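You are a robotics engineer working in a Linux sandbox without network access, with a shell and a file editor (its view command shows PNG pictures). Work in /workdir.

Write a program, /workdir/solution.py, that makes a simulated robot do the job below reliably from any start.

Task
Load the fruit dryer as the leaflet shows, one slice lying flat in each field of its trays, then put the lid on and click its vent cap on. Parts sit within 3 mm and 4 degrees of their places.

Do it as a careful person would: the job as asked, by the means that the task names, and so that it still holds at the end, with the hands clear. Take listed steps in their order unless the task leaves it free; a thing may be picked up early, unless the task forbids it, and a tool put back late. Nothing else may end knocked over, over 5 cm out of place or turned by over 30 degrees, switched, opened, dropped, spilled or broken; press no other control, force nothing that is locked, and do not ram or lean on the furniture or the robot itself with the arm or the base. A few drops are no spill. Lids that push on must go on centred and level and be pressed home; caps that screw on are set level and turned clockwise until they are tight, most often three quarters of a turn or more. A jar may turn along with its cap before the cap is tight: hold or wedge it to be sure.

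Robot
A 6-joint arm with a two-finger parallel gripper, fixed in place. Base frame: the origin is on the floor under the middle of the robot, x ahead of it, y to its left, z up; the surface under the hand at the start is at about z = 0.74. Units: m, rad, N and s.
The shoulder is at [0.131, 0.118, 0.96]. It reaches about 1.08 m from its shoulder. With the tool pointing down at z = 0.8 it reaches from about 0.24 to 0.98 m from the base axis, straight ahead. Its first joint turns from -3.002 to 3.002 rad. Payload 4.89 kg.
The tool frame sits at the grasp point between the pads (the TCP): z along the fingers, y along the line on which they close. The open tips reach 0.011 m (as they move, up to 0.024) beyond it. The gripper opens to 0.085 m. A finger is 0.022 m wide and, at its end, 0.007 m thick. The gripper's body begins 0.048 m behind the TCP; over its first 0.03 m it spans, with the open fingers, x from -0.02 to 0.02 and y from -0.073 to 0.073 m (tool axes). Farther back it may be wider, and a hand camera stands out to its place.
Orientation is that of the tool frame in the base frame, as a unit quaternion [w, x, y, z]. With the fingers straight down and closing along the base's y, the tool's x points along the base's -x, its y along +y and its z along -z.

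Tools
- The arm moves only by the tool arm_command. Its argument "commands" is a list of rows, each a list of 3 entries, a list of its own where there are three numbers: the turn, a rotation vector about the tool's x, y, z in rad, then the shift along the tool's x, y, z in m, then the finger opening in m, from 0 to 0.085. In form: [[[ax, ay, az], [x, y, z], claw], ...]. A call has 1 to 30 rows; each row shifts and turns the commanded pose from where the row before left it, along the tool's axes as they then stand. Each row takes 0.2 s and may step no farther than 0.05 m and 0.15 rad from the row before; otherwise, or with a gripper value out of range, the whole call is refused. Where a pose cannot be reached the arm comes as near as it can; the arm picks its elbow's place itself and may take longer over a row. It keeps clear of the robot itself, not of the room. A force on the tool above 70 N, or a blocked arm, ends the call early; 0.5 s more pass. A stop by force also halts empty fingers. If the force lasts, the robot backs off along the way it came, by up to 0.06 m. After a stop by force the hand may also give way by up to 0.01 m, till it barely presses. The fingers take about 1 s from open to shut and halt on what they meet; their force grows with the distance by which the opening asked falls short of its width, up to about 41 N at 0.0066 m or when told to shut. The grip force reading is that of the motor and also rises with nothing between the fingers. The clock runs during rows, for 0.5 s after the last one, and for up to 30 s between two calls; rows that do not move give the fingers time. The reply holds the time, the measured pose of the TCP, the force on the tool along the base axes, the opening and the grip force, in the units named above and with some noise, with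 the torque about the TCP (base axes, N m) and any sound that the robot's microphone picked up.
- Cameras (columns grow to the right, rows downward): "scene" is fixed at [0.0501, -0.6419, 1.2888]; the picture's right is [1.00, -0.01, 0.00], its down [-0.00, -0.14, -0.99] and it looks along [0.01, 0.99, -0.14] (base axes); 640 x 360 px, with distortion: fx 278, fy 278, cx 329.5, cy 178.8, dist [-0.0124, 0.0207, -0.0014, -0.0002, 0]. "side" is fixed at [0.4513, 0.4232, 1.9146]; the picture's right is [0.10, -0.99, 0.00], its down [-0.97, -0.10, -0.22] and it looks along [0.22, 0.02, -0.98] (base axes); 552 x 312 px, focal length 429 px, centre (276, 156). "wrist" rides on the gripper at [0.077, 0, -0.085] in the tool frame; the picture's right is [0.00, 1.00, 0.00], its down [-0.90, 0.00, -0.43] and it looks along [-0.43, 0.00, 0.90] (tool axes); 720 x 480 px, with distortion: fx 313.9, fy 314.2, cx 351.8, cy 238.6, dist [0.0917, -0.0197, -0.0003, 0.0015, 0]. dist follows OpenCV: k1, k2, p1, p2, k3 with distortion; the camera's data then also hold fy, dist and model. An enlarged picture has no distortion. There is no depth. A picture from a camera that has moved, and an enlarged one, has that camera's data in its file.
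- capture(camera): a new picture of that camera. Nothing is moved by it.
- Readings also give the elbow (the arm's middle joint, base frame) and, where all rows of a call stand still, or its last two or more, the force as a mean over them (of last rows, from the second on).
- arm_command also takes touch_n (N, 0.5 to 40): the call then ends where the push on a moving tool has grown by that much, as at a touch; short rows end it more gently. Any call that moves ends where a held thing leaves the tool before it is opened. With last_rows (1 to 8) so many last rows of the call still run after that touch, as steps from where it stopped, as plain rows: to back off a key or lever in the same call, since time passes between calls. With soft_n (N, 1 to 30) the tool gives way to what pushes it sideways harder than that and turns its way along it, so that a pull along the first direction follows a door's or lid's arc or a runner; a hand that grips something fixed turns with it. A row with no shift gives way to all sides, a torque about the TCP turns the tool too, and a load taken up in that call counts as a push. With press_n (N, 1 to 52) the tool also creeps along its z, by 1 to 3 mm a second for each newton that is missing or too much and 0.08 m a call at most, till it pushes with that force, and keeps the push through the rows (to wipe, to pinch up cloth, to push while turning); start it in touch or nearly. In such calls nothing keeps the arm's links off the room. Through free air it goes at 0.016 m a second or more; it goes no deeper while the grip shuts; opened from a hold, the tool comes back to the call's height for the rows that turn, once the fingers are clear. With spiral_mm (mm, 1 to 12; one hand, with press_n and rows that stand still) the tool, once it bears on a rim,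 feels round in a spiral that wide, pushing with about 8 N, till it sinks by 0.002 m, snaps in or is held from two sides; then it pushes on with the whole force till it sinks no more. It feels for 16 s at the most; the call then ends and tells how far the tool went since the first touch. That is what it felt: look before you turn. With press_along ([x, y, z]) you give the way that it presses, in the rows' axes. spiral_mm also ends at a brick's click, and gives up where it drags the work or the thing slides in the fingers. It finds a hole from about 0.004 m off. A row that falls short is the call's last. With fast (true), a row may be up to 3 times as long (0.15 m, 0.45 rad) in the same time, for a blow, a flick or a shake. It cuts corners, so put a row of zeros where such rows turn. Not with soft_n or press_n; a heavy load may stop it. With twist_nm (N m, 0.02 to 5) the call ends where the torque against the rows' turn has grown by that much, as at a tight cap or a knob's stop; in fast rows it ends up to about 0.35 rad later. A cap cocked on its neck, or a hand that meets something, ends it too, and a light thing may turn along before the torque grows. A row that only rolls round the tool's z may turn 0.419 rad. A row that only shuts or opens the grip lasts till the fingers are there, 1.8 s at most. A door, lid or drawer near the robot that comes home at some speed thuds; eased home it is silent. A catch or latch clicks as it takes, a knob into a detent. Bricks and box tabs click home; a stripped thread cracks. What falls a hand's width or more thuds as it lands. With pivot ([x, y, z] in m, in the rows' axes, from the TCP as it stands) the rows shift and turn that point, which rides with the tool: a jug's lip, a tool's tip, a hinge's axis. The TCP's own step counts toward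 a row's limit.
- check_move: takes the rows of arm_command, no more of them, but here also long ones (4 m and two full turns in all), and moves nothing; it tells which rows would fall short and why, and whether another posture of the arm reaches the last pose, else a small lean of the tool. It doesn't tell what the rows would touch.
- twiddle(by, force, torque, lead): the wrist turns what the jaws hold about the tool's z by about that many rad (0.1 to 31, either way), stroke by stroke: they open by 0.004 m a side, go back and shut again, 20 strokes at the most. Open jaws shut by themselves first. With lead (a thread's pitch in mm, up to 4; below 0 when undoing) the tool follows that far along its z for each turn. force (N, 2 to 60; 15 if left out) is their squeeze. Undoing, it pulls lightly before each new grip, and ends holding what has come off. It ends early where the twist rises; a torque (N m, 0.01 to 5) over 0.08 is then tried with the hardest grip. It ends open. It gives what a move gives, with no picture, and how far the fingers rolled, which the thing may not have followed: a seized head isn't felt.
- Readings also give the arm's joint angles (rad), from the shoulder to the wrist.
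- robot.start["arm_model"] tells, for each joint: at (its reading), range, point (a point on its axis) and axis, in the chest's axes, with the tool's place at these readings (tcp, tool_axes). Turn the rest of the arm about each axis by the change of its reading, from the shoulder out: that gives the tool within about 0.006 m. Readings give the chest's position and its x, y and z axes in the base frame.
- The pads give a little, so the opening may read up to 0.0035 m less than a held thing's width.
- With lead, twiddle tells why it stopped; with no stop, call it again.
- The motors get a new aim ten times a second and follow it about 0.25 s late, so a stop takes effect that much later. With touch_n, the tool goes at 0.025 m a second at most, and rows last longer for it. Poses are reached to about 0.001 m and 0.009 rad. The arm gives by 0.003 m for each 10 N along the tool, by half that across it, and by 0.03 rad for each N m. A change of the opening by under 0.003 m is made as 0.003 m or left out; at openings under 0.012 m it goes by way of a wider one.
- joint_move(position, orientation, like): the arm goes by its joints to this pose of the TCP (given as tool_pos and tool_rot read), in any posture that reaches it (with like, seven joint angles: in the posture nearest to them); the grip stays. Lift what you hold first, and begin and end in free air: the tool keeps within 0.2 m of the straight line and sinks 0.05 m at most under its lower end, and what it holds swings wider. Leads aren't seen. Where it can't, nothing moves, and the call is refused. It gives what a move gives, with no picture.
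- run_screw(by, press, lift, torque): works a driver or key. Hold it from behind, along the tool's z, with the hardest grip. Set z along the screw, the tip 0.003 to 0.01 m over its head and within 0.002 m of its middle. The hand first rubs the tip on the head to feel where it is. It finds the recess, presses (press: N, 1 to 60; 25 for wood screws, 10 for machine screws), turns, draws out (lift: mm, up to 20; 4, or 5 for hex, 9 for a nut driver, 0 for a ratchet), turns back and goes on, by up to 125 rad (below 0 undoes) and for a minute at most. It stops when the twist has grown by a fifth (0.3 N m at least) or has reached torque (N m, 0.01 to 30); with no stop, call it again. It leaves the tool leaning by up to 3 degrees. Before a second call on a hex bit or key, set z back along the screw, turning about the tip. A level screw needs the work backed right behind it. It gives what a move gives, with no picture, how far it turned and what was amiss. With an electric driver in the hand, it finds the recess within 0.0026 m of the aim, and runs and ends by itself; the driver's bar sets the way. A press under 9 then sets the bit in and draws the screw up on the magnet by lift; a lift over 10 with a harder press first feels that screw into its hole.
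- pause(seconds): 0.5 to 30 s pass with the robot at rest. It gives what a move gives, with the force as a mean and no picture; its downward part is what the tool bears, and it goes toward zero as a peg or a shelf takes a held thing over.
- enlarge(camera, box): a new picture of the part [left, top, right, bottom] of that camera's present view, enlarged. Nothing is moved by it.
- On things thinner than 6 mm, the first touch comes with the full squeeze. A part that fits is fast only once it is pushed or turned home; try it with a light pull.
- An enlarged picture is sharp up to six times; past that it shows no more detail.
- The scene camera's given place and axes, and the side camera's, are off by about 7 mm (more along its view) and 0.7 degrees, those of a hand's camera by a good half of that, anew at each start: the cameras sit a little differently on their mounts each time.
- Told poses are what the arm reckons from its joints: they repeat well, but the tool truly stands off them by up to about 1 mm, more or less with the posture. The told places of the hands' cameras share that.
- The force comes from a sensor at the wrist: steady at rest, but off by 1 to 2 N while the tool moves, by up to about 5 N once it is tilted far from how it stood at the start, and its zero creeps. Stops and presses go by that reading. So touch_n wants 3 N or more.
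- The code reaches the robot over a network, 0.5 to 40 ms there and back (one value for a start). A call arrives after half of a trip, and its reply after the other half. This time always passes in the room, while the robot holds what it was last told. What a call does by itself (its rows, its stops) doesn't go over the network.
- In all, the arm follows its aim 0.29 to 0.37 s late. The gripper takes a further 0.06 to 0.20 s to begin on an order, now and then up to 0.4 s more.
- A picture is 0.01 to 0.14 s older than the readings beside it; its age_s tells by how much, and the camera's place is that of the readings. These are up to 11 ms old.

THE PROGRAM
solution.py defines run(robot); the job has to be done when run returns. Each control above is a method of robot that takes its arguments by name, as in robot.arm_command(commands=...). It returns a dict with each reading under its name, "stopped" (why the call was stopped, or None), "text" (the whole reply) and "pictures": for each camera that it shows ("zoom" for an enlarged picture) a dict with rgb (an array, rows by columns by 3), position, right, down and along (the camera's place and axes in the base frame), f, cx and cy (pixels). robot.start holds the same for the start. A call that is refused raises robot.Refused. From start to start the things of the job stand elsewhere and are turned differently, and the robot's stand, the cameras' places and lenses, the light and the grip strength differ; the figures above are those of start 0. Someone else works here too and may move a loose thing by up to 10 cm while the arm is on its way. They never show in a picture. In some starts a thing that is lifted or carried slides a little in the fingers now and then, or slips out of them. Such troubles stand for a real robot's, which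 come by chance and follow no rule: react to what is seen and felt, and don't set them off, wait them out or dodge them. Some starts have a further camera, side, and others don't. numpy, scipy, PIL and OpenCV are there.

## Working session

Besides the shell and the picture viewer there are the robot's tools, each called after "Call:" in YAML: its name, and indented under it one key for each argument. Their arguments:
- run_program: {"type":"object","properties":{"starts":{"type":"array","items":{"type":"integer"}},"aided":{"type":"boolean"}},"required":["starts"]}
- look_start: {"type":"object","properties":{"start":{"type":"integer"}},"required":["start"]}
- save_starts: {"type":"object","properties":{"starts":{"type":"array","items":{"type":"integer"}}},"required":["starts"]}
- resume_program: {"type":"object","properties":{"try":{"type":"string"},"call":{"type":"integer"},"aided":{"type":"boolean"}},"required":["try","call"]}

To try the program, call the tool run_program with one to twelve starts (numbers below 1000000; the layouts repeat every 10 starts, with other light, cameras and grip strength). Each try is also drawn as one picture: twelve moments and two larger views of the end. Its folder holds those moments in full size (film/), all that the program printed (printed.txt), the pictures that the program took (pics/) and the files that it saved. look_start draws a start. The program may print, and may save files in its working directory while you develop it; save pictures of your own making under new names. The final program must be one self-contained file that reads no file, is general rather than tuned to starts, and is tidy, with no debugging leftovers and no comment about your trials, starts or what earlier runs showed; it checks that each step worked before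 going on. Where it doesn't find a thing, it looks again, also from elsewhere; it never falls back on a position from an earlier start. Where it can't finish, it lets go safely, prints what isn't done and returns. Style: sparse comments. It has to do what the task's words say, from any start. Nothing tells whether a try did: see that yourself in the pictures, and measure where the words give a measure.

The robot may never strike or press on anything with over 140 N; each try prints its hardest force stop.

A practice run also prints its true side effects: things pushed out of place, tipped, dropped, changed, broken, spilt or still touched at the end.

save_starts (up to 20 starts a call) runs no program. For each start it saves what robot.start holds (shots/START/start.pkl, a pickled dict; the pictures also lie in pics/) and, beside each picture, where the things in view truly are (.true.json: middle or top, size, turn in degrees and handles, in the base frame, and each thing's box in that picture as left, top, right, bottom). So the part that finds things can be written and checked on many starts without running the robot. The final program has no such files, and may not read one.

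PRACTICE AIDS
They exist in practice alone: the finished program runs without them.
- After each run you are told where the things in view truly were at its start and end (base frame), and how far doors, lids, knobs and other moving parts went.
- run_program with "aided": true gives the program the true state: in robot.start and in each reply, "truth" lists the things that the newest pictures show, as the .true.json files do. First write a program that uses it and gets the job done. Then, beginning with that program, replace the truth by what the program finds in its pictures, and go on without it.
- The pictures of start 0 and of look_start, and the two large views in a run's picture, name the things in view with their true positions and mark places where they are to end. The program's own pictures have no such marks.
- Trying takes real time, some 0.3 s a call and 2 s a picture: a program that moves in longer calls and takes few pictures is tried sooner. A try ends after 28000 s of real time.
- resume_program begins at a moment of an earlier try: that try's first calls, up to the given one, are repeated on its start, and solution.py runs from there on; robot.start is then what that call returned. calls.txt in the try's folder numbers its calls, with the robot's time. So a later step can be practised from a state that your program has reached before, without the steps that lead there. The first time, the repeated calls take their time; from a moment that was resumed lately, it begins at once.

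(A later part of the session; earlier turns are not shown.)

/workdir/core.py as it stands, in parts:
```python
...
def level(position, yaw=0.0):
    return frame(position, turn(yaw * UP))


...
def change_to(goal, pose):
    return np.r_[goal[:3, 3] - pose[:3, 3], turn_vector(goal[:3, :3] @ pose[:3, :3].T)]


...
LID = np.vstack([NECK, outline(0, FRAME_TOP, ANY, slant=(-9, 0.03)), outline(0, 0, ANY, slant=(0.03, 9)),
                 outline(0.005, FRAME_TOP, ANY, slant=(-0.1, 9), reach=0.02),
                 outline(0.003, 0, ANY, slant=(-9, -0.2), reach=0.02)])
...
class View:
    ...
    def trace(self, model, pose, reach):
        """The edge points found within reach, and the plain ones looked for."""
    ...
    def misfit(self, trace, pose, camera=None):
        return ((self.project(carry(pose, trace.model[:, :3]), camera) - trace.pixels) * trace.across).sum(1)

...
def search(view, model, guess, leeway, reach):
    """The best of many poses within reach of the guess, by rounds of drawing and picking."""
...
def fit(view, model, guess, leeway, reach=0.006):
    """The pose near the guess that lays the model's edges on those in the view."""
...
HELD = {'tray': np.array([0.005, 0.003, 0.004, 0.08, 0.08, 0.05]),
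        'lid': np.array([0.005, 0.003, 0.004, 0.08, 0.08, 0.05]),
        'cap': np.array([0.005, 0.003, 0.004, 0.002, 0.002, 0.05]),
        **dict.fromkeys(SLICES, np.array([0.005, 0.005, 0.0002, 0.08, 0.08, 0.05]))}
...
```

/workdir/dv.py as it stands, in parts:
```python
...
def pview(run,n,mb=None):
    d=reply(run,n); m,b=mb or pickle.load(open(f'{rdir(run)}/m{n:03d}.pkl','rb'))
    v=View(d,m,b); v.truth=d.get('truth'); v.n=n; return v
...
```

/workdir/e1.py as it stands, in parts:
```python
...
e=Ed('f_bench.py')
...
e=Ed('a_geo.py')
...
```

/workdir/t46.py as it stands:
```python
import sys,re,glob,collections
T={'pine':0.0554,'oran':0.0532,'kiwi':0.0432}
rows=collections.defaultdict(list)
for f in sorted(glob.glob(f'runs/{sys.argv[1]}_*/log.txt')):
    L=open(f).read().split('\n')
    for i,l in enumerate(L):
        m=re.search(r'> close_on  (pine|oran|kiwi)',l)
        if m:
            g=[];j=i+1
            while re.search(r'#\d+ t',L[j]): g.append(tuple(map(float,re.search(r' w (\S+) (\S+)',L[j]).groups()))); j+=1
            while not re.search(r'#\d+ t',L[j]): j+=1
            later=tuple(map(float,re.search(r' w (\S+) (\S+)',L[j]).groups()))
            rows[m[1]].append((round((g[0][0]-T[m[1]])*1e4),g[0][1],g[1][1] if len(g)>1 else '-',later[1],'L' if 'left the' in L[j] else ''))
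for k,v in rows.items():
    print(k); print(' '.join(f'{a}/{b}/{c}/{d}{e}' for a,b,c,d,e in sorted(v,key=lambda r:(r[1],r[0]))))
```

```bash
cd /workdir && cat src/d_things.py src/f_bench.py
```

```text
# ---------------------------------------------------------------- the loose things

# outline: edges to scan for; edges: to fit; support: the share of them that has to be found;
# floor and contact: the heights that the finger tips stay above and that the pads aim at;
# thickness: between the pads; play: the gap a side.
Kind = namedtuple('Kind', 'outline edges support height radius floor contact thickness play')
KINDS = {
    'tray': Kind(TRAY_RIM, TRAY, 0.6, TRAY_PITCH + LIP, None, FLOOR + 0.0015, 0.019, SPINE_WIDTH, 0.012),
    'lid': Kind(LID_FRAME, LID, 0.6, GLASS_TOP, None, GLASS_TOP + 0.0005, 0.028, 2 * NECK_RADIUS, 0.009),
    'cap': Kind(CAP, CAP, 0.6, CAP_HEIGHT, CAP_RADIUS, 0.0, 0.012, 2 * CAP_RADIUS, 0.009),
    **{fruit: Kind(SLICE_OUTLINES[fruit], SLICES[fruit], 0.65 if fruit == 'pineapple' else 0.5, SLICE_HEIGHT,
                   radius, 0.0012, 0.007, 2 * radius - 0.0028, 0.0075)
       for fruit, radius in SLICE_RADIUS.items()},
}
# The openings to try on a slice, counted from its thickness, and the force that is enough to hold it.
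SOFT_GRIPS = {'pineapple': ((0.0007, 0, -0.0007), 1.0), 'orange': ((0, -0.0007), 1.0), 'kiwi': ((0, -0.001), 0.4)}


def blocks_of(kind, pose):
    if kind == 'tray':
        return tray_blocks(pose)
    if kind == 'lid':
        return [part_block(pose, GLASS_TOP), round_block(pose, NECK_RADIUS, NECK_TOP)]
    return [round_block(pose, KINDS[kind].radius, KINDS[kind].height)]


def body_of(kind):
    """Points on those faces of a thing that may come to bear on something."""
    shape = KINDS[kind]
    if shape.radius:
        return np.vstack([rings([shape.radius], (0, shape.height), 16), rings([shape.radius / 2], [0], 6)])
    return np.array(list(product(np.linspace(-1, 1, 9) * (HALF_LENGTH - 0.002),
                                 np.linspace(-1, 1, 7) * (HALF_WIDTH - 0.002), [0])))


def measure(view, kind, guess, leeway, reach=0.006, squeezed=False):
    """The pose of a thing of this kind near the guess, or None if there is none."""
    if KINDS[kind].radius:
        leeway = leeway * (1, 1, 1, 1, 1, 0.001)
    if kind == 'tray':
        view = view.without_fruit()
    fits = [fit(view, KINDS[kind].edges * np.r_[1, narrowed, [1] * 10], guess, leeway, reach)
            for narrowed in ((0.99, 0.96) if squeezed else (1,))]
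    if kind in OTHER_LOOKS and fits[0].support < 0.9:
        fits.append(fit(view, OTHER_LOOKS[kind], guess, leeway, reach))
    found = max(fits, key=lambda each: each.support)
    if kind == 'tray' and found.support > 0.25:
        slip = max(SLAT_PITCH * np.arange(-3, 4),
                   key=lambda slip: in_step(view, found.pose @ level((slip, 0, 0))) - 0.2 * bool(slip))
        if slip:
            found = fit(view, TRAY, found.pose @ level((slip, 0, 0)), leeway, 0.003)
        if in_step(view, found.pose) < 0.6:
            return None
        if found.support > 0.3 and slatted(view, found.pose) > 0.85:
            return found.pose
    if found.support < (0.68 if squeezed else KINDS[kind].support) or found.spread > 0.003:
        return None
    if kind in SLICES and not has_flesh(view, kind, found.pose):
        return None
    if kind == 'cap' and teal(view.colour(carry(found.pose, rings((0.012, 0.016), [CAP_HEIGHT])))) < 0.4:
        return None
    return found.pose


# ---------------------------------------------------------------- the table

CAMERA_AT = np.array([0.077, 0.0, -0.085])
GAZE = np.array([-0.2, 0.0, 0.98])
ANY_YAW = np.arange(0, np.pi, 0.05)


class Bench:
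    """Where the hand camera has last seen the dryer and the loose things."""

    def __init__(self, robot, arm):
        self.robot, self.arm = robot, arm
        self.mount, self.balance = np.eye(4), np.ones(3)
        self.table, self.base = 0.74, None
        self.stack, self.laid, self.board = [], [], []
        self.loose = {kind: [] for kind in KINDS}
        self.homes = {kind: [] for kind in KINDS}
        self.askew = 0.0

    def seat(self, number):
        """The pose of the part that lies on that many others above the base."""
        return raised(self.base, BASE_HEIGHT + number * TRAY_PITCH)

    @property
    def top(self):
        return self.seat(len(self.stack) - 1)

    def field(self, place):
        return self.top @ level((*place, FLOOR))

    @property
    def cruise(self):
        """A height at which the tool, and what it holds, clears everything."""
        return self.table + BASE_HEIGHT + LIP + len(self.stack) * TRAY_PITCH + 0.055

    def blocks(self):
        blocks = [part_block(self.base, BASE_HEIGHT + (len(self.stack) - 1) * TRAY_PITCH)]
        blocks += blocks_of(self.stack[-1], self.top) if self.stack else [part_block(self.base, BASE_HEIGHT + LIP)]
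        return blocks + self.board + [block for kind, pose in self.things() for block in blocks_of(kind, pose)]

    def blocks_above(self, pose):
        return [block for block in self.blocks() if top_of(block) > pose[2, 3] + 0.005]

    def things(self):
        return self.laid + [(kind, pose) for kind, poses in self.loose.items() for pose in poses]

    def relief(self, margin=0.0):
        return Relief(self.table, self.blocks(), margin)

    def on_stack(self, pose):
        return clearance(pose[None, :3, 3] * (1, 1, 0), [part_block(self.base, 0)]) < 0

    def in_sight(self, pose, view):
        dryer = part_block(self.base, BASE_HEIGHT + len(self.stack) * TRAY_PITCH)
        return clearance(np.linspace(pose[:3, 3], view.pose[:3, 3], 40), [dryer]) > 0

    def lies_free(self, kind, pose):
        """Whether a thing lies flat on the table, or a slice on the board, with room to take it."""
        grounds = [self.table] + [top_of(block) for block in self.board if kind in SLICES]
        room = clearance(carry(pose, body_of(kind)), self.blocks_above(pose))
        return (tilt_of(pose) < (0.12 if KINDS[kind].radius else 0.04)
                and min(abs(pose[2, 3] - ground) for ground in grounds) < 0.004
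                and room > (0.005 if KINDS[kind].radius else -0.003))

    def capture(self):
        return {**self.arm.reply, **self.robot.capture(camera='wrist')}

    def look(self):
        return View(self.capture(), self.mount, self.balance)

    def go_to_see(self, point, distance, yaw=0.0, lean=0.0):
        """Far out, the hand leans more, and then turns to face outward."""
        outward = wrap(np.arctan2(point[1], point[0]) - yaw)
        for share, lean in product(np.linspace(0, 1, 6), np.arange(lean, 1.0, 0.05)):
            rotation = pointing(yaw + share * outward + self.askew, lean)
            pose = frame(point - rotation @ (distance * GAZE + CAMERA_AT), rotation)
            if self.arm.reaches(pose):
                break
        self.arm.travel(self.arm.drawn_in(pose), self.cruise)

    def look_at(self, point, distance, yaw=0.0):
        self.go_to_see(point, distance, yaw)
        return self.look()

    def sweep(self):
        """Views of the table all round the robot, those near the dryer first."""
        spots = [(0.8, 0.5), (0.6, 0.25), (0.62, 0.85), (0.92, 0.9), (0.9, 0.15), (0.62, -0.35), (0.9, -0.35)]
        for radius, bearing in spots if self.base is None else spots[:5]:
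            yield self.look_at(radius * heading(bearing) + self.table * UP, 0.42, bearing)

    def facing(self):
        """The yaw at which the camera looks across the dryer, away from the robot."""
        bearing = bearing_of(self.base)
        return bearing + wrap(yaw_of(self.base) + np.pi / 2 - bearing, np.pi)

    def base_in(self, view):
        score, place = view.scan(GRILLE, self.table, count=1)[0]
        if score > 0.6:
            return view.scan(BASE, self.table, ANY_YAW, place[:3, 3], 0.008, count=1)[0][1]
        return None

    def find_base(self):
        self.base = None
        for view in self.sweep():
            self.base = self.base_in(view)
            if self.base is not None:
                return self.calibrate()
        raise Mishap('the dryer is not in sight')

    def calibrate(self):
        """Fits the camera's place on the hand, and the base, to views from several sides."""
        replies, facing = [], self.facing()
        for aside, distance, yaw, lean in ((0, 0.19, 1.3, 0), (0.16, 0.27, 0, 0), (0, 0.26, 0, 0.35),
                                           (-0.16, 0.27, 0, 0), (0, 0.19, -1.3, 0), (0, 0.19, 0, 0), (0, 0.3, 0, 0)):
            self.go_to_see(self.seat(0)[:3, 3] + aside * heading(facing + np.pi / 2), distance, facing + yaw, lean)
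            replies.append(self.capture())
        views = [View(reply, np.eye(4), self.balance) for reply in replies]
        fits = [fit(view, BASE, self.base, np.array([0.01, 0.01, 0.006, 0.02, 0.02, 0.04]), 0.014) for view in views]
        if min(found.support for found in fits) < 0.6:
            raise Mishap('the dryer is not where it was')
        traces = [view.trace(BASE, found.pose, 0.0012)[0] for view, found in zip(views, fits)]

        def misfits(values):
            mount, base = altered(np.eye(4), values[:6]), altered(self.base, values[6:])
            return [view.misfit(trace, base, view.told @ mount) for view, trace in zip(views, traces)]

        leeway = np.r_[[0.005] * 3, [0.015] * 3, [0.02] * 3, 0.0005, 0.0005, 0.1]
        values, _ = solve(lambda values: np.concatenate(misfits(values)), np.zeros(12), leeway, (30, 10, 3, 1, 1, 1))
        if max(np.median(np.abs(errors)) for errors in misfits(values)) > 0.9:
            raise Mishap('the views of the dryer disagree')
        self.mount, self.table = altered(np.eye(4), values[:6]), self.table + values[8]
        self.base = level(self.base[:3, 3] + values[6:9], yaw_of(self.base) + values[11])
        plate = views[-1].colour(carry(self.base, outline(0.016, BASE_HEIGHT, ANY)[:, :3]))
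        grey = np.median(plate, axis=0)
        self.balance = self.balance * grey.mean() / grey
        self.find_knob([View(reply, self.mount, self.balance) for reply in replies])

    def find_knob(self, views):
        front = list(product(np.arange(-0.1, 0.1, 0.003), [-HALF_WIDTH - 0.008], np.arange(0.012, 0.05, 0.003)))
        sides = [self.base, self.base @ level((0, 0, 0), np.pi)]
        shares = [max(teal(view.colour(carry(side, front))) for view in views
                      if carry(np.linalg.inv(side), view.pose[:3, 3])[1] < 0.2) for side in sides]
        if max(shares) < 0.01:
            raise Mishap('the knob of the dryer is not in sight')
        self.base = sides[np.argmax(shares)]

    def follow_stack(self, view, anywhere=True):
        """Measures the dryer anew by its topmost part. Tells whether the view shows it."""
        kind = self.stack[-1] if self.stack else None
        rise = self.top[2, 3] - self.table if kind else 0.0

        def check(guess):
            if kind:
                return measure(view, kind, guess, LYING)
            found = fit(view, BASE, guess, LYING, 0.0031)
            return found.pose if found.support > 0.7 else None

        pose = check(raised(self.base, rise))
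        if pose is None and anywhere:
            yaws = yaw_of(self.base) + np.arange(-12, 13) * 0.05
            guess = (view.scan(KINDS[kind].outline, self.table + rise, yaws, self.base[:3, 3], 0.16, 1)[0][1]
                     if kind else self.base_in(view))
            pose = None if guess is None else check(alike(guess, self.base))
        if pose is not None:
            self.base = level((*pose[:2, 3], self.table), yaw_of(pose))
        return pose is not None

    def view_stack(self):
        """A view from above that shows the dryer where it now stands."""
        self.arm.opening = OPEN
        for distance, yaw in ((0.24, 0), (0.36, 0), (0.24, 0), (0.3, 0.7), (0.24, 0), (0.3, -0.7), (0.24, 0)):
            before = self.base
            view = self.look_at(raised(self.seat(len(self.stack)), LIP)[:3, 3], distance, self.facing() + yaw)
            if self.follow_stack(view) and apart(before, self.base) < 0.02 and distance < 0.3:
                return view
        raise Mishap('the dryer is not where it was')

    def note(self, view, kind):
        """Brings the loose things of a kind up to date with a view, and lists those in it."""
        round_one, found = KINDS[kind].radius, []
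        spacing = 0.04 if round_one else 0.14
        places = view.scan(KINDS[kind].outline, self.table + BOARD_HEIGHT * (kind in SLICES),
                           (0.0,) if round_one else ANY_YAW, count=10 if round_one else 4)
        for score, guess in places:
            if score < (0.25 if round_one else 0.3) or kind == 'lid' and roughness(view, guess) > 1.3:
                continue
            pose = measure(view, kind, guess, LYING)
            if kind == 'tray' and pose is not None and slatted(view, pose) < 0.8:
                continue
            if pose is not None and self.in_sight(pose, view) and all(apart(pose, other) > spacing for other in found):
                found.append(pose)
        self.loose[kind] = found + [old for old in self.loose[kind] if all(apart(old, new) > spacing for new in found)]
        return found

    def forget(self, kind, pose):
        self.loose[kind] = [other for other in self.loose[kind] if apart(other, pose) > 0.02]

    def survey(self):
        for view in self.sweep():
            for kind in KINDS:
                self.note(view, kind)
        self.homes = {kind: self.homes[kind] or list(self.loose[kind]) for kind in KINDS}
        self.board = [Block(level((*home[:2, 3], self.table), yaw_of(self.base)), 0.045, 0.045, BOARD_HEIGHT, 0.01)
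                      for fruit in SLICES for home in self.homes[fruit]]

    def hint(self, kind):
        """Where a loose thing of this kind was last seen, the nearest to the robot; None if nowhere."""
        if not self.loose[kind]:
            self.survey()
        return min(self.loose[kind], key=range_of, default=None)

    def note_laid(self, view):
        """Finds the kind and pose of each slice that lies in the topmost tray."""
        known, self.laid = self.laid, []
        for fruit in SLICES:
            for score, guess in view.scan(SLICE_OUTLINES[fruit], self.top[2, 3] + FLOOR,
                                          around=self.base[:3, 3], within=0.13, count=8):
                if score > 0.25 and self.on_stack(guess):
                    pose = measure(view, fruit, guess, LYING)
                    if pose is not None and all(apart(pose, other) > 0.04 for _, other in self.laid):
                        self.laid.append((fruit, pose))
        self.laid += [(fruit, pose) for fruit, pose in known
                      if has_flesh(view, fruit, pose) and all(apart(pose, other) > 0.02 for _, other in self.laid)]

    def views_round(self, pose, distance):
        point = np.r_[pose[:2, 3], self.table + (self.cruise - self.table) * 0.3]
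        for yaw, lean in ((1.3, 0.3), (0, 0.3), (-1.3, 0.3), (0, -0.2)):
            self.go_to_see(point, distance, bearing_of(pose) + yaw, lean)
            yield self.look()

    def find_stray(self, kind, near):
        """The pose, however it is tilted, of a thing that was lost near there."""
        def hunt(views, around):
            return Hunt(list(views), kind, self.things(), self.relief(-0.002)).run(around)

        distance, enough = (0.33, 0.5) if KINDS[kind].radius else (0.42, 0.42)
        for swept in (False, True):
            found, score = hunt(self.sweep() if swept else self.views_round(near, distance), near)
            if swept or score > 0.15 and apart(found, near) > 0.1:
                found, score = hunt(self.views_round(found, 0.33), found)
            if score > enough:
                return found
        raise Mishap(f'the {kind} is not in sight')
```

```bash
cd /workdir && cat dbg.py dv.py; cat src/c_arm.py; ls runs | tail -5; ls runs/029* | head -20
```

```text
# ======== debugging wrapper
import pickle as _pk, time as _tm, functools as _ft, traceback as _tb
_LOG = open('log.txt', 'w')
def _ps(p):
    if isinstance(p, Fit): return f'{_ps(p.pose)} sup {p.support:.2f} sp {p.spread*1e3:.2f}'
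    if isinstance(p, np.ndarray) and p.shape == (4, 4): return f'[{p[0,3]:.4f} {p[1,3]:.4f} {p[2,3]:.4f} y{np.degrees(yaw_of(p)):.1f} t{np.degrees(tilt_of(p)):.1f}]'
    if isinstance(p, np.ndarray): return str(p.round(4).tolist()) if p.size < 7 else '~'
    if isinstance(p, (list, tuple)): return '(' + ' '.join(map(_ps, p[:3])) + ')'
    if isinstance(p, (float, np.floating)): return f'{p:.4f}'
    if isinstance(p, View): return f'V{getattr(p, "n", "")}'
    if isinstance(p, (Job, Bench, Arm, Hand, Hunt, Relief, dict, np.random.Generator)) or callable(p) or hasattr(p, '__next__'): return ''
    return str(p)
_D = [0]; _N = dict(pic=0, call=0)
def _log(*a): print('  ' * _D[0] + ' '.join(map(str, a)), file=_LOG, flush=True)
def _wrap(f, enter=True):
    @_ft.wraps(f)
    def g(*a, **k):
        head = f.__name__ + ' ' + ' '.join(map(_ps, a))
        if enter: _log('>', head)
        _D[0] += 1
        try: r = f(*a, **k)
        except Exception as e:
            _D[0] -= 1; _log('!', f.__name__, repr(e)); raise
        _D[0] -= 1
        if r is not None or not enter: _log('<', f.__name__ if enter else head, '=', _ps(r))
        return r
    return g
for _c, _skip in ((Job, ('postures', 'advance', 'field_posture', 'seated', 'nearest_field')), (Hand, ('roomiest', 'route', 'hover', 'carry_over', 'choose_grasp')), (Bench, ('seat', 'blocks', 'blocks_above', 'on_stack', 'capture', 'look', 'go_to_see', 'look_at', 'sweep', 'facing', 'forget', 'field', 'things', 'relief', 'views_round', 'hint', 'note'))):
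    for _n, _f in list(vars(_c).items()):
        if callable(_f) and not _n.startswith('_') and _n not in _skip: setattr(_c, _n, _wrap(_f))
Arm.lower = _wrap(Arm.lower, False)
_fit = fit
def fit(view, model, guess, leeway, reach=0.006):
    r = _fit(view, model, guess, leeway, reach)
    if r.support > 0.35 or _D[0] < 4: _log('fit', _ps(view), len(model), _ps(guess), '->', _ps(r))
    return r
_hinit, _hrun = Hunt.__init__, Hunt.run
def _hi(self, views, kind, things, relief):
    _hinit(self, views, kind, things, relief); self.things = things
def _hr(self, near):
    t = _tm.process_time(); r = _hrun(self, near); ns = [v.n for v in self.views]
    m = np.array([self.marks(r[0][None], i) for i in range(len(ns))])[..., 0]
    _pk.dump(dict(ns=ns, kind=self.kind, things=self.things, blocks=_B[0], near=near, found=r), open(f'h{ns[0]:03d}.pkl', 'wb'))
    c = carry(r[0], UP * {'tray': 0.0165, 'lid': 0.018}.get(self.kind, self.shape.height / 2))
    T = [(np.linalg.norm(x['centre'] - c), x['centre'], x['tilt']) for x in _T[0] if self.kind in x['name']]
    _log('HUNT', self.kind, ns, _ps(r[0]), r[1], 'marks', m.T.round(2).tolist(), 'truth', _ps(min(T)) if T else '', 'cpu', round(_tm.process_time() - t))
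    return r
Hunt.__init__, Hunt.run = _hi, _hr
_B, _T = [None], [[]]
_rinit = Relief.__init__
def _ri(self, table, blocks, margin=0.0):
    _rinit(self, table, blocks, margin); _B[0] = (table, [tuple(b) for b in blocks], margin)
Relief.__init__ = _ri
_vinit = View.__init__
def _vi(self, reply, mount, balance):
    _vinit(self, reply, mount, balance); self.n = reply.get('n')
    _pk.dump((mount, balance), open(f'm{self.n:03d}.pkl', 'wb'))
View.__init__ = _vi
_KNOWN = ('time_s', 'tool_pos', 'tool_rot', 'ft_force', 'moment', 'width', 'gripper_force', 'joint angles', 'elbow', 'chest position', 'chest axes', 'joints allow', 'mean force')
class _Spy:
    def __init__(s, r): s.r = r; s.start = r.start; s.Refused = r.Refused; s.last = r.start; s.truth = {}
    def __getattr__(s, name):
        def call(**k):
            r = getattr(s.r, name)(**k); _N['call'] += 1
            if name == 'capture':
                _N['pic'] += 1; r['n'] = _N['pic']; _T[0] = r.get('truth') or []
                d = {**{k: v for k, v in s.last.items() if k != 'pictures'}, **r}
                p = dict(d['pictures']['wrist']); p['rgb'] = cv2.imencode('.png', p['rgb'])[1]; d['pictures'] = {'wrist': p}
                _pk.dump(d, open(f'p{r["n"]:03d}.pkl', 'wb'))
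                _log(f'#{_N["call"]} PIC {r["n"]}')
            else:
                s.last = r
                extra = [l for l in r['text'].split('\n') if not l.startswith(_KNOWN)]
                _log(f'#{_N["call"]} t{r["time_s"]} n{len(k.get("commands", []))}', r['tool_pos'], 'F', r['ft_force'], 'w', r['width'], r['gripper_force'], *[e[:110] for e in extra])
            return r
        return call
_run = run
def run(robot):
    t = _tm.time()
    try: _run(_Spy(robot))
    except Exception: _log(_tb.format_exc()); print(_tb.format_exc()[-600:])
    print('calls', _N, 'real', round(_tm.time() - t), 'cpu', round(_tm.process_time()))
import pickle,time,glob,json,sys
from core import *
import core
np.set_printoptions(precision=4,suppress=True,linewidth=200)
def xview(run,n,mount=None):
    d=pickle.load(open(f'runs/{run}/x_{n}.pkl','rb')); r=dict(d['read']); r['pictures']={'wrist':d['pic']}
    for k in ('tool_pos','tool_rot','width'):
        if k not in r: r[k]=d['last'][k]
    if mount is None: c=np.load('c0.npy'); mount=frame(c[:3],turn(c[3:6]))
    return View(r,mount,np.ones(3))
def draw(v,items=(),k=1):
    im=np.clip(v.rgb*255*1.2,0,255).astype(np.uint8).copy()
    im[cv2.morphologyEx(v.clear,cv2.MORPH_GRADIENT,np.ones((2,2)))>0]=(0,120,255)
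    im=cv2.resize(im,None,fx=k,fy=k,interpolation=cv2.INTER_CUBIC)
    for model,pose in items:
        for p in v.project(carry(pose,model[:,:3])): cv2.circle(im,tuple(((p+.5)*k-.5).round().astype(int)),0,(255,0,0),-1)
        t,_=v.trace(model,pose,0.0012)
        for p,e in zip(t.pixels,v.misfit(t,pose)): cv2.circle(im,tuple(((p+.5)*k-.5).round().astype(int)),1,(0,255,0) if abs(e)<1 else (255,0,255),-1)
    return im
def sheet(ims,cols=2,w=720,out='v/a.png'):
    ims=[cv2.resize(i,(w,w*i.shape[0]//i.shape[1]),interpolation=cv2.INTER_AREA) for i in ims]
    while len(ims)%cols: ims.append(np.zeros_like(ims[0]))
    cv2.imwrite(out,np.vstack([np.hstack(ims[i:i+cols]) for i in range(0,len(ims),cols)])[...,::-1])
def ps(p): return f'[{p[0,3]:.4f} {p[1,3]:.4f} {p[2,3]:.4f} yaw {np.degrees(yaw_of(p)):.2f} tilt {np.degrees(tilt_of(p)):.2f}]'
def fs(f): return f'{ps(f.pose)} sup {f.support:.2f} sp {f.spread*1e3:.2f}'
def rdir(run):
    run,_,s=str(run).partition('/')
    return glob.glob(f'runs/{int(run):03d}_start{s or "*"}')[0]
def reply(run,n):
    d=pickle.load(open(f'{rdir(run)}/p{n:03d}.pkl','rb')); p=d['pictures']['wrist']; p['rgb']=cv2.imdecode(p['rgb'],1); return d
def pview(run,n,mb=None):
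    d=reply(run,n); m,b=mb or pickle.load(open(f'{rdir(run)}/m{n:03d}.pkl','rb'))
    v=View(d,m,b); v.truth=d.get('truth'); v.n=n; return v
def raw(run,n):
    im=reply(run,n)['pictures']['wrist']['rgb'].copy(); cv2.putText(im,f'{run}:{n}',(5,470),0,0.8,(255,255,0),2); return im
# ---------------------------------------------------------------- the arm

FIRST_JOINT = np.array([0.06, 0.0, 0.0])
SIDE_STEP, ARM_LENGTH, WRIST_LINK, HAND_LENGTH = 0.1333, 0.805, 0.0997, 0.2422
ROLL_LIMIT = 2.98
TOUCH = 4.0


def still(opening):
    return [[0, 0, 0], [0, 0, 0], float(opening)]


class Arm:
    """Straight moves of the tool, with the latest readings."""

    def __init__(self, robot):
        self.robot, self.reply = robot, robot.start
        self.aim, self.opening = self.pose, min(self.width, OPEN)
        self.shoulder = robot.start['chest position'] + FIRST_JOINT
        self.heard_snap = False

    @property
    def pose(self):
        return tool_pose(self.reply)

    @property
    def width(self):
        return self.reply['width']

    @property
    def felt_slip(self):
        return 'left the tool' in (self.reply['stopped'] or '')

    def posture(self, pose):
        """How far the arm has to stretch for a pose, and how far its last joint rolls."""
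        wrist = pose[:3, 3] - HAND_LENGTH * pose[:3, 2] - self.shoulder
        swing = np.arctan2(wrist[1], wrist[0]) - np.arcsin(SIDE_STEP / max(np.hypot(*wrist[:2]), SIDE_STEP))
        side = heading(swing + np.pi / 2)
        link = np.cross(pose[:3, 2], side)
        link /= np.linalg.norm(link)
        stretch = np.linalg.norm(wrist - SIDE_STEP * side - WRIST_LINK * link)
        return stretch, np.arctan2(link @ pose[:3, 1], -link @ pose[:3, 0])

    def reaches(self, *poses):
        return all(0.25 < stretch < ARM_LENGTH and abs(roll) < ROLL_LIMIT
                   for stretch, roll in map(self.posture, poses))

    def drawn_in(self, pose):
        for _ in range(30):
            if self.posture(pose)[0] > ARM_LENGTH:
                pose = shifted(pose, -0.005 * heading(bearing_of(pose)))
        return pose

    def line(self, start, goal, step):
        """The poses after the start up to the goal, rolling the way that the last joint can go."""
        roll = self.posture(goal)[1] - self.posture(start)[1]
        roll = UP * roll * (abs(roll) > 2)
        change = change_to(goal @ frame((0, 0, 0), turn(-roll)), start)
        angle = np.linalg.norm(change[3:]) + np.linalg.norm(roll)
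        count = int(max(np.linalg.norm(change[:3]) / step, angle / 0.14)) + 1
        return [altered(start, change * share) @ frame((0, 0, 0), turn(roll * share))
                for share in np.arange(1, count + 1) / count]

    def command(self, rows, **options):
        try:
            self.reply = self.robot.arm_command(commands=rows, **options)
        except self.robot.Refused as refusal:
            self.reply = {**self.reply, 'stopped': f'refused, {refusal}', 'text': ''}
        self.heard_snap |= 'heard: snap' in self.reply['text']

    def move(self, *goals, step=0.045, **options):
        """Goes through the goals, by one length of step or one for each. Tells whether it got there."""
        poses = [self.aim]
        for goal, length in zip(goals, np.broadcast_to(step, len(goals))):
            poses += self.line(poses[-1], goal, length) + [goal] * int(length > 0.02)
        steps = [np.linalg.inv(before) @ after for before, after in zip(poses, poses[1:])]
        rows = [[turn_vector(s[:3, :3]).tolist(), s[:3, 3].tolist(), float(self.opening)] for s in steps]
        for first in range(0, len(rows), 30):
            self.command(rows[first:first + 30], **options)
            if self.reply['stopped']:
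                self.aim = self.pose
                return False
        error = change_to(self.pose, goals[-1])
        if np.linalg.norm(error * (1, 1, 1, 0.15, 0.15, 0.15)) > 0.01:
            self.aim = self.pose
            return False
        self.aim = altered(goals[-1], 0.3 * error)
        return True

    def travel(self, goal, height):
        """Up to the height, across, and down to the goal."""
        start, end = (self.drawn_in(raised(pose, max(height - 0.024 - lowest_of(pose), height - pose[2, 3], 0)))
                      for pose in (self.aim, goal))
        detour = [self.drawn_in(pose) for pose in self.line(start, end, 0.06) if self.posture(pose)[0] > ARM_LENGTH]
        path = [start, *detour, end, goal]
        path = [pose for before, pose in zip([self.aim] + path, path)
                if np.abs(change_to(pose, before)).max() > 1e-4]
        if path and not self.move(*path):
            raise Mishap(f'a move was cut short: {self.reply["stopped"] or "out of reach"}')

    def lower(self, goal, beyond=0.0):
        """Down to the goal, or that far beyond it, until a touch. Tells the height left over."""
        height = self.aim[2, 3] - goal[2, 3]
        stages = [(raised(goal, rise), 0.005) for rise in (height - 0.01, 0.007) if 0.007 <= rise < height]
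        goals, steps = zip(*stages, (raised(goal, -beyond), 0.0012 if beyond else 0.002))
        self.move(*goals, step=steps, touch_n=TOUCH)
        return self.pose[2, 3] - goal[2, 3]

    def lift(self, height):
        self.move(self.drawn_in(raised(self.aim, height)), step=0.01 if height < 0.05 else 0.02)

    def feel_in(self, force):
        """Presses down, circling, until what the hand holds sinks onto its seat."""
        self.command([still(self.opening)] * 3, press_n=force, press_along=(-self.pose[2, :3]).tolist(), spiral_mm=4)
        self.aim = self.pose

    def grip(self, *openings):
        self.opening = openings[-1]
        self.command([still(each) for each in openings])
        if self.reply['stopped']:
            self.rest()

    def grip_softly(self, openings, enough):
        """Closes to one opening after the other until the jaws, at rest, press with enough force."""
        for opening in openings:
            self.grip(opening + 0.0062, opening + 0.0031, opening, opening, opening)
            for _ in range(3):
                force = self.reply['gripper_force']
                if force > 9 or force < enough and self.width > opening + 0.001:
                    self.rest()
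            if self.reply['gripper_force'] >= enough:
                return

    def rest(self):
        self.reply = self.robot.pause(seconds=1.0)
        self.aim = self.pose


029_start6615
029_start7019
029_start7731
029_start8458
029_start9083
runs/029_start1896:
calls.txt
film
film.png
h067.pkl
h073.pkl
log.txt
m001.pkl
m002.pkl
m003.pkl
m004.pkl
m005.pkl
m006.pkl
m007.pkl
m008.pkl
m009.pkl
m010.pkl
m011.pkl
m012.pkl
m013.pkl
```

```bash
cd /workdir && python t46.py 029 | tail -30; for d in runs/029_*; do echo $d $(grep -c . $d/log.txt); grep -h "Looking" $d/printed.txt | sort | uniq -c; done
```

```text
pine
98/0.0/3.2/3.1 5/0.1/1.8/1.9 10/0.1/0.6/2.8 10/0.1/0.9/2.6 13/0.1/6.8/6.6 14/0.1/1.4/1.5 14/0.1/0.6/2.0 18/0.1/3.0/3.1 78/0.1/0.1/5.2 13/0.3/2.9/2.5 13/0.4/0.8/2.8 7/0.5/1.9/2.1 10/0.6/1.3/0.9 8/0.9/2.7/1.4 14/0.9/0.6/2.8 19/0.9/0.7/0.8 10/1.0/-/0.4 10/1.0/-/1.0 14/1.0/-/1.2 9/1.1/-/0.4 33/1.1/1.5/1.9 13/1.2/-/1.1 12/1.3/-/1.3 15/1.3/-/1.1 18/1.3/2.3/2.1 10/1.4/-/1.1 12/1.4/-/1.2 14/1.4/-/1.4 19/1.5/-/1.2 17/1.6/-/1.0 22/1.6/5.1/3.7 8/1.7/-/1.4 10/1.7/-/1.8 13/1.7/-/1.5 21/1.7/-/2.3 39/1.7/3.5/2.8 10/1.8/-/2.3 10/1.9/-/1.6 18/1.9/-/2.7 10/2.0/-/2.0 13/2.0/2.3/1.9 19/2.0/-/3.1 14/2.1/-/1.2 21/2.1/2.9/2.6 23/2.1/-/2.4 14/2.2/-/2.3 17/2.2/-/2.0 19/2.2/-/2.3 13/2.4/-/1.9 21/2.5/-/2.2 22/2.5/-/2.4 18/2.6/-/3.1 19/2.6/-/2.8 22/2.6/-/2.8 13/2.7/-/3.1 17/2.7/-/2.3 23/2.9/-/2.4 24/3.0/-/2.9 17/3.1/2.2/2.3 22/3.3/-/2.7 23/3.3/-/2.9 23/3.4/-/2.5 18/3.6/-/4.0 18/4.1/-/4.8 18/4.1/-/4.3 19/4.1/-/3.5 19/4.1/-/4.2 18/4.3/4.0/3.9 18/4.3/-/4.4 18/4.5/-/4.6 17/5.1/-/5.5 18/5.2/-/5.0
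kiwi
95/0.0/0.9/0.9 -4/0.1/2.2/1.3 4/0.5/-/0.8 8/0.5/-/0.9 -4/0.6/-/0.9 0/0.6/-/0.5 4/0.7/-/0.0L -8/0.8/-/1.4 0/0.8/-/0.5 3/0.8/-/0.9 5/0.8/-/0.4 5/0.8/-/1.0 -12/0.9/-/1.9 5/0.9/-/1.0 7/0.9/0.6/0.2 0/1.0/-/0.6 3/1.0/-/1.2 5/1.0/-/0.4 11/1.0/0.4/0.8 12/1.0/0.4/0.9 -4/1.1/-/1.4 0/1.1/-/1.3 -4/1.2/-/1.0L -3/1.2/-/0.6 -3/1.2/-/1.1 -1/1.2/-/0.6L 0/1.2/-/1.3 0/1.2/-/1.0 7/1.2/0.7/0.5 4/1.3/-/1.2 7/1.4/1.6/0.7 0/1.5/-/1.0 -8/1.6/-/1.2 0/1.6/-/0.9 5/1.6/-/0.7 -3/1.8/-/1.3 -1/2.0/-/0.6 20/5.5/0.7/0.7
oran
0/0.0/0.1/0.2 75/1.1/3.5/3.2 12/1.5/-/2.6 12/1.9/-/1.7 11/2.1/-/2.4 16/2.3/-/2.8 17/2.3/-/2.0 9/2.4/-/1.6 12/2.4/-/2.1 17/2.4/-/1.9 17/2.4/-/2.6 8/2.5/-/2.3 11/2.5/-/2.5 11/2.5/-/2.3 9/2.6/-/2.7 9/2.6/-/2.5 13/2.6/-/2.9 17/2.6/-/2.1 12/2.9/-/2.9 12/3.1/-/2.9 12/3.1/-/2.8 7/3.2/-/3.0 11/3.2/-/2.6 8/3.3/-/2.7 13/3.4/-/3.4 7/3.5/-/3.7 12/3.5/-/2.8 13/3.5/-/3.6 8/3.6/-/3.3 8/3.6/-/3.4 8/3.6/-/2.9 11/3.6/-/3.3 7/3.9/-/3.8 8/4.1/-/4.2 7/4.3/-/4.0 8/4.8/-/4.4 20/4.9/2.9/2.5
runs/029_start1896 1835
      1 Looking again: the kiwi does not lie in the fingers as it should
runs/029_start2562 1898
      2 Looking again: a slice of pineapple does not lie flat
runs/029_start31572 1771
      1 Looking again: the tray does not lie in the fingers as it should
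runs/029_start3344 1703
runs/029_start4120 1731
runs/029_start5227 1708
runs/029_start64283 1839
      1 Looking again: the lid does not lie in the fingers as it should
runs/029_start6615 1725
runs/029_start7019 2609
      1 Looking again: the fingers met something above the pineapple
     12 Looking again: the lid does not lie in the fingers as it should
runs/029_start7731 1667
runs/029_start8458 1772
      1 Looking again: the orange does not lie in the fingers as it should
runs/029_start9083 1647
```

```bash
cd /workdir && grep -h -A3 "> check_hold" runs/028_*/log.txt runs/029_*/log.txt | grep " fit " | awk '{print $3}' | sort | uniq -c; python - <<'E'
import re,glob,collections
import numpy as np
for f in sorted(glob.glob('runs/028_*/log.txt')+glob.glob('runs/029_*/log.txt')):
    L=open(f).read().split('\n')
    out=collections.defaultdict(list)
    for i,l in enumerate(L):
        if '> check_hold' in l:
            fits=[];j=i+1
            while 'check_hold' not in L[j]:
                if L[j].strip().startswith('fit'): fits.append(L[j])
                j+=1
            ok='<' in L[j]
            if fits:
                n=int(fits[0].split()[2]); s=max(float(re.search(r'sup ([\d.]+)',x).group(1)) for x in fits)
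                out[n].append(f'{s:.2f}'+('' if ok else '!'))
    print(f[5:-8], {n:(min(v),len(v),[x for x in v if '!' in x][:4]) for n,v in out.items()})
E
```

```text
    103 1134
     60 1136
    339 120
    580 156
    298 84
028_start130 {1134: ('1.00', 4, []), 156: ('0.80', 12, []), 84: ('0.90', 6, []), 120: ('0.90', 8, []), 1136: ('0.89', 2, [])}
028_start131 {1134: ('0.98', 4, []), 156: ('0.75', 12, []), 84: ('0.98', 6, []), 120: ('0.98', 8, []), 1136: ('0.88', 2, [])}
028_start20 {1134: ('1.00', 4, []), 156: ('0.78', 12, []), 84: ('0.89', 6, []), 120: ('0.92', 8, []), 1136: ('0.84', 2, [])}
028_start21 {1134: ('0.95', 4, []), 156: ('0.76', 12, []), 84: ('0.91', 6, []), 120: ('1.00', 8, []), 1136: ('0.95', 2, [])}
028_start22 {1134: ('0.36!', 8, ['0.36!', '0.92!']), 156: ('0.83', 12, []), 84: ('0.63!', 8, ['0.63!']), 120: ('1.00', 8, []), 1136: ('0.73', 2, [])}
028_start23 {1134: ('0.97', 4, []), 156: ('0.73', 12, []), 84: ('1.00', 6, []), 120: ('0.97', 8, []), 1136: ('0.86', 2, [])}
028_start24 {1134: ('0.95', 4, []), 156: ('0.78', 13, []), 84: ('1.00', 6, []), 120: ('0.93', 8, []), 1136: ('0.84', 2, [])}
028_start25 {1134: ('1.00', 4, []), 156: ('0.81', 12, []), 84: ('1.00', 7, []), 120: ('0.97', 8, []), 1136: ('0.74', 2, [])}
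028_start26 {1134: ('0.90', 4, []), 156: ('0.40!', 13, ['0.40!']), 84: ('1.00', 6, []), 120: ('1.00', 8, []), 1136: ('0.84', 2, [])}
028_start27 {1134: ('0.97', 4, []), 156: ('0.76', 12, []), 84: ('0.98', 6, []), 120: ('0.96', 8, []), 1136: ('0.85', 2, [])}
028_start28 {1134: ('0.92', 4, []), 156: ('0.80', 12, []), 84: ('0.79', 6, []), 120: ('0.97', 8, []), 1136: ('0.95', 2, [])}
028_start29 {1134: ('1.00', 4, []), 156: ('0.81', 12, []), 84: ('0.98', 6, []), 120: ('1.00', 8, []), 1136: ('0.90', 2, [])}
029_start1896 {1134: ('0.96', 4, []), 156: ('0.80', 12, []), 84: ('0.98', 7, []), 120: ('0.97', 8, []), 1136: ('0.91', 2, [])}
029_start2562 {1134: ('1.00', 4, []), 156: ('0.80', 12, []), 84: ('0.92', 6, []), 120: ('1.00', 8, []), 1136: ('0.66', 2, [])}
029_start31572 {1134: ('0.49!', 6, ['0.49!']), 156: ('0.80', 12, []), 84: ('0.94', 6, []), 120: ('1.00', 8, []), 1136: ('0.61', 2, [])}
029_start3344 {1134: ('0.96', 4, []), 156: ('0.78', 12, []), 84: ('0.81', 7, []), 120: ('0.92', 8, []), 1136: ('0.90', 2, [])}
029_start4120 {1134: ('1.00', 4, []), 156: ('0.80', 12, []), 84: ('1.00', 6, []), 120: ('0.92', 8, []), 1136: ('0.81', 2, [])}
029_start5227 {1134: ('0.99', 4, []), 156: ('0.81', 12, []), 84: ('0.88', 6, []), 120: ('0.96', 8, []), 1136: ('0.92', 2, [])}
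029_start64283 {1134: ('0.99', 4, []), 156: ('0.81', 12, []), 84: ('1.00', 6, []), 120: ('0.95', 8, []), 1136: ('0.04!', 4, ['0.04!'])}
029_start6615 {1134: ('0.97', 4, []), 156: ('0.80', 12, []), 84: ('1.00', 6, []), 120: ('1.00', 8, []), 1136: ('0.85', 2, [])}
029_start7019 {1134: ('1.00', 4, []), 156: ('0.82', 12, []), 84: ('1.00', 6, []), 120: ('0.97', 6, []), 1136: ('0.52!', 12, ['0.59!', '0.55!', '0.58!', '0.58!'])}
029_start7731 {1134: ('1.00', 4, []), 156: ('0.79', 12, []), 84: ('1.00', 6, []), 120: ('1.00', 8, []), 1136: ('0.61', 2, [])}
029_start8458 {1134: ('0.96', 4, []), 156: ('0.78', 12, []), 84: ('0.97', 6, []), 120: ('0.93', 8, []), 1136: ('0.91', 2, [])}
029_start9083 {1134: ('0.94', 4, []), 156: ('0.81', 12, []), 84: ('0.88', 6, []), 120: ('0.96', 8, []), 1136: ('0.91', 2, [])}
```

```bash
cd /workdir && cat > t49.py <<'E'
from dv import *
import re
for f in sorted(glob.glob('runs/028_*/log.txt')+glob.glob('runs/029_*/log.txt')):
    L=open(f).read().split('\n'); run=f[5:8]+'/'+f.split('start')[1].split('/')[0]
    k=0
    for i,l in enumerate(L):
        if '> check_hold' in l and ' 1136 ' in L[i+2] and k<2:
            k+=1
            m=re.search(r'V(\d+) 1136 \[(\S+) (\S+) (\S+) y(\S+) t(\S+)\] -> (.*)',L[i+2]); n=int(m.group(1))
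            g=level([float(m.group(j)) for j in (2,3,4)],np.radians(float(m.group(5))))
            v=pview(run,n); r=fit(v,LID,g,HELD['lid'],0.01)
            tr,so=v.trace(LID,r.pose,0.0012); e=v.misfit(tr,r.pose)
            out=[]
            for nm,d in (('+x',(1,0)),('-x',(-1,0)),('+y',(0,1)),('-y',(0,-1))):
                s=(tr.model[:,3:5]@d>0.999)&(tr.model[:,11]==1)&(np.hypot(*tr.model[:,:2].T)>0.03)
                out.append(f'{nm} {s.sum()}/{((so[:,3:5]@d>0.999)).sum()} {np.median(e[s]) if s.any() else 0:.2f}')
            print(run,n,f'{r.support:.2f}',(change_to(r.pose,g)*[1e3,1e3,1e3,57,57,57]).round(1),*out)
E
python t49.py
```

```text
028/130 82 0.90 [ 0.3 -0.6  0.4  0.1  0.1  0. ] +x 29/30 -1.00 -x 31/31 -0.72 +y 66/66 -0.05 -y 11/13 0.64
028/130 83 0.90 [-0.   0.2 -0.1  0.2 -0.2 -0.1] +x 29/30 -0.81 -x 31/32 -0.27 +y 66/66 0.01 -y 11/13 -1.28
028/131 89 0.95 [-0.1  0.6  0.2  0.   0.1  0. ] +x 41/42 -0.26 -x 31/32 -0.63 +y 70/70 -0.16 -y 12/14 0.60
028/131 90 0.88 [-0.   0.2 -0.   0.1 -0.  -0. ] +x 41/42 -0.12 -x 31/32 -0.33 +y 70/70 -0.14 -y 11/13 -1.04
028/20 77 0.94 [-0.1  1.2  0.4 -0.1  0.1  0. ] +x 33/33 -0.88 -x 29/30 -0.65 +y 66/66 0.03 -y 12/14 0.85
028/20 78 0.84 [ 0.1 -0.1  0.2 -0.1 -0.3 -0. ] +x 33/33 -0.52 -x 28/29 -0.16 +y 66/66 0.10 -y 12/14 -1.41
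028/21 75 0.98 [-0.3  1.2  0.2 -0.1  0.1  0.1] +x 39/39 -0.27 -x 32/33 -0.60 +y 71/71 -0.13 -y 11/13 0.77
028/21 76 0.94 [ 0.1 -0.6  0.2  0.2 -0.1  0. ] +x 39/39 -0.03 -x 32/32 -0.13 +y 71/71 0.06 -y 11/13 -0.66
028/22 104 0.73 [-0.1 -0.5 -0.1  0.   0.1  0.2] +x 30/31 -1.06 -x 30/30 -0.86 +y 66/66 -0.07 -y 12/14 0.21
028/22 105 0.84 [-0.   0.1  0.1  0.2 -0.5 -0. ] +x 30/31 -0.70 -x 30/31 -0.34 +y 66/66 -0.05 -y 12/14 -1.06
028/23 76 0.83 [ 0.2 -0.1  0.4  0.1 -0.1 -0. ] +x 27/27 -0.66 -x 29/30 -0.36 +y 66/66 0.08 -y 12/14 -0.40
028/23 77 0.88 [-0.   0.1 -0.1  0.1  0.  -0. ] +x 27/27 -0.59 -x 29/30 -0.24 +y 66/66 0.10 -y 12/14 -0.83
028/24 98 0.84 [ 0.   0.3  0.5 -0.   0.1 -0. ] +x 35/35 -0.30 -x 30/31 -0.37 +y 69/69 0.01 -y 11/13 1.38
028/24 99 0.92 [ 0.1  0.3 -3.8 -0.1 -0.   0.4] +x 39/39 -0.10 -x 33/34 0.11 +y 71/71 0.12 -y 11/13 -0.80
028/25 94 0.74 [-0.1 -0.5  0.   0.1  0.1 -0. ] +x 33/34 -0.78 -x 29/29 -1.09 +y 66/66 -0.05 -y 11/13 0.57
028/25 95 0.85 [ 0.3 -0.4  0.8  0.1 -0.1  0. ] +x 32/33 -0.46 -x 29/29 -0.34 +y 66/66 0.13 -y 12/14 -1.15
028/26 82 0.87 [0.3 0.  0.3 0.  0.1 0.1] +x 38/39 -0.26 -x 31/31 -0.39 +y 71/71 -0.08 -y 11/13 1.03
028/26 83 0.88 [-0.4  0.  -0.3 -0.1  0.  -0.1] +x 38/39 -0.12 -x 31/31 -0.08 +y 71/71 -0.02 -y 11/13 -1.44
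028/27 75 0.85 [ 0.3 -1.  -0.1  0.1  0.  -0.1] +x 32/33 -0.32 -x 40/40 -0.24 +y 72/72 -0.08 -y 10/12 1.03
028/27 76 0.90 [ 0.4 -0.1  0.3  0.2 -0.3 -0.1] +x 32/33 -0.21 -x 40/40 0.07 +y 72/72 0.02 -y 10/12 -0.77
028/28 75 0.95 [ 0.2  0.7  0.4 -0.   0.1 -0.1] +x 34/34 -0.40 -x 33/34 -0.32 +y 70/70 -0.21 -y 11/13 0.77
028/28 76 0.96 [ 0.1 -0.  -0.1 -0.1 -0.  -0. ] +x 34/34 -0.23 -x 34/35 -0.04 +y 70/70 -0.03 -y 11/13 -0.84
028/29 79 0.99 [ 0.3  0.7  0.5 -0.   0.1  0.1] +x 35/35 -0.40 -x 28/29 -0.52 +y 67/67 -0.04 -y 11/13 0.84
028/29 80 0.90 [ 0.2  0.2 -0.2  0.1  0.1 -0.1] +x 35/35 -0.32 -x 29/30 -0.27 +y 67/67 0.02 -y 11/13 -0.80
029/1896 91 0.93 [ 0.1 -0.2  0.5  0.   0.1 -0. ] +x 31/31 -0.29 -x 37/37 -0.20 +y 71/71 0.02 -y 10/12 1.02
029/1896 92 0.91 [ 0.1  0.2 -3.2 -0.1 -0.3 -0.7] +x 33/33 -0.11 -x 39/40 0.11 +y 72/72 -0.00 -y 11/13 -0.81
029/2562 88 0.66 [-0.5  0.2  0.1  0.   0.   0. ] +x 38/39 -0.38 -x 24/24 -1.54 +y 66/66 -0.09 -y 12/14 0.40
029/2562 89 0.95 [ 0.2 -0.3  0.3  0.1 -0.3 -0.1] +x 37/38 -0.23 -x 24/24 -0.44 +y 66/66 0.13 -y 12/14 -0.96
029/31572 85 0.62 [-0.  -0.   0.2 -0.   0.1 -0.3] +x 33/34 -0.96 -x 26/26 -1.52 +y 64/64 -0.12 -y 12/14 0.42
029/31572 86 0.84 [ 0.4 -0.   0.4 -0.3 -0.4 -0.1] +x 32/34 -0.76 -x 25/25 -0.72 +y 64/64 -0.06 -y 11/14 -1.40
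029/3344 77 0.93 [ 0.   0.2  0.4  0.1 -0.   0.1] +x 40/40 -0.15 -x 33/34 -0.19 +y 71/71 -0.12 -y 10/12 0.66
029/3344 78 0.90 [ 0.1 -0.   0.2 -0.1 -0.1 -0. ] +x 40/40 -0.11 -x 33/34 -0.10 +y 71/71 -0.10 -y 9/12 -1.19
029/4120 77 0.89 [0.3 0.4 0.2 0.  0.  0.1] +x 33/33 -0.47 -x 26/27 -0.54 +y 67/67 0.11 -y 11/13 0.69
029/4120 78 0.81 [-0.1  0.2  0.1 -0.3 -0.2 -0. ] +x 33/33 -0.26 -x 26/27 -0.33 +y 67/67 0.06 -y 11/13 -1.05
029/5227 77 0.92 [-0.3  0.4  0.4  0.1 -0.  -0.1] +x 30/30 -0.65 -x 28/29 -0.54 +y 66/66 0.07 -y 11/13 0.57
029/5227 78 0.92 [ 0.2 -0.5  0.2 -0.1 -0.  -0.1] +x 30/30 -0.45 -x 28/28 -0.21 +y 66/66 0.09 -y 11/13 -0.99
029/64283 78 0.97 [-0.1  0.1  0.4  0.1  0.1  0. ] +x 34/34 -0.51 -x 29/29 -0.74 +y 67/67 -0.00 -y 12/14 0.77
029/64283 79 0.07 [-1.6 -1.1  4.8  4.8 -3.9 -0.1] +x 1/32 0.29 -x 0/40 0.00 +y 11/67 0.19 -y 0/0 0.00
029/6615 77 0.93 [ 0.3 -0.6  0.3  0.   0.1 -0. ] +x 38/39 -0.25 -x 37/37 -0.26 +y 72/72 -0.13 -y 10/12 0.38
029/6615 78 0.85 [-0.1 -0.2  0.   0.1  0.  -0.1] +x 38/39 -0.16 -x 37/37 -0.00 +y 72/72 -0.10 -y 11/13 -1.36
029/7019 83 0.59 [-0.   0.  -0.1  0.1  0.  -0.1] +x 30/31 -1.36 -x 20/20 -1.91 +y 60/60 0.04 -y 13/15 0.57
029/7019 90 0.55 [ 0.1  0.2  0.1  0.1  0.1 -0.1] +x 30/31 -1.45 -x 20/20 -1.90 +y 60/60 0.02 -y 13/15 0.25
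029/7731 75 0.82 [-0.   0.6  0.3  0.1 -0.6 -0. ] +x 26/27 -0.40 -x 20/21 -0.78 +y 59/59 0.29 -y 13/15 -0.68
029/7731 76 0.61 [-0.2  0.2  0.  -0.2 -0.1  0.1] +x 26/26 -1.11 -x 20/21 -1.25 +y 59/59 0.04 -y 13/15 -1.66
029/8458 83 0.91 [ 0.   1.   0.2 -0.   0.1 -0.1] +x 30/30 -0.93 -x 32/33 -0.38 +y 67/67 0.14 -y 12/14 0.76
029/8458 84 0.94 [ 0.3  0.  -0.3 -0.  -0.1  0.1] +x 30/30 -0.63 -x 32/33 -0.06 +y 68/68 0.16 -y 12/14 -0.66
029/9083 75 0.88 [-0.1 -0.3  0.2  0.  -0.1 -0. ] +x 28/29 -0.79 -x 29/29 -0.50 +y 65/65 0.06 -y 11/13 0.85
029/9083 76 0.92 [-0.4 -0.1  0.1  0.  -0.2 -0. ] +x 28/28 -0.66 -x 30/30 -0.23 +y 65/65 0.06 -y 11/13 -0.97
```

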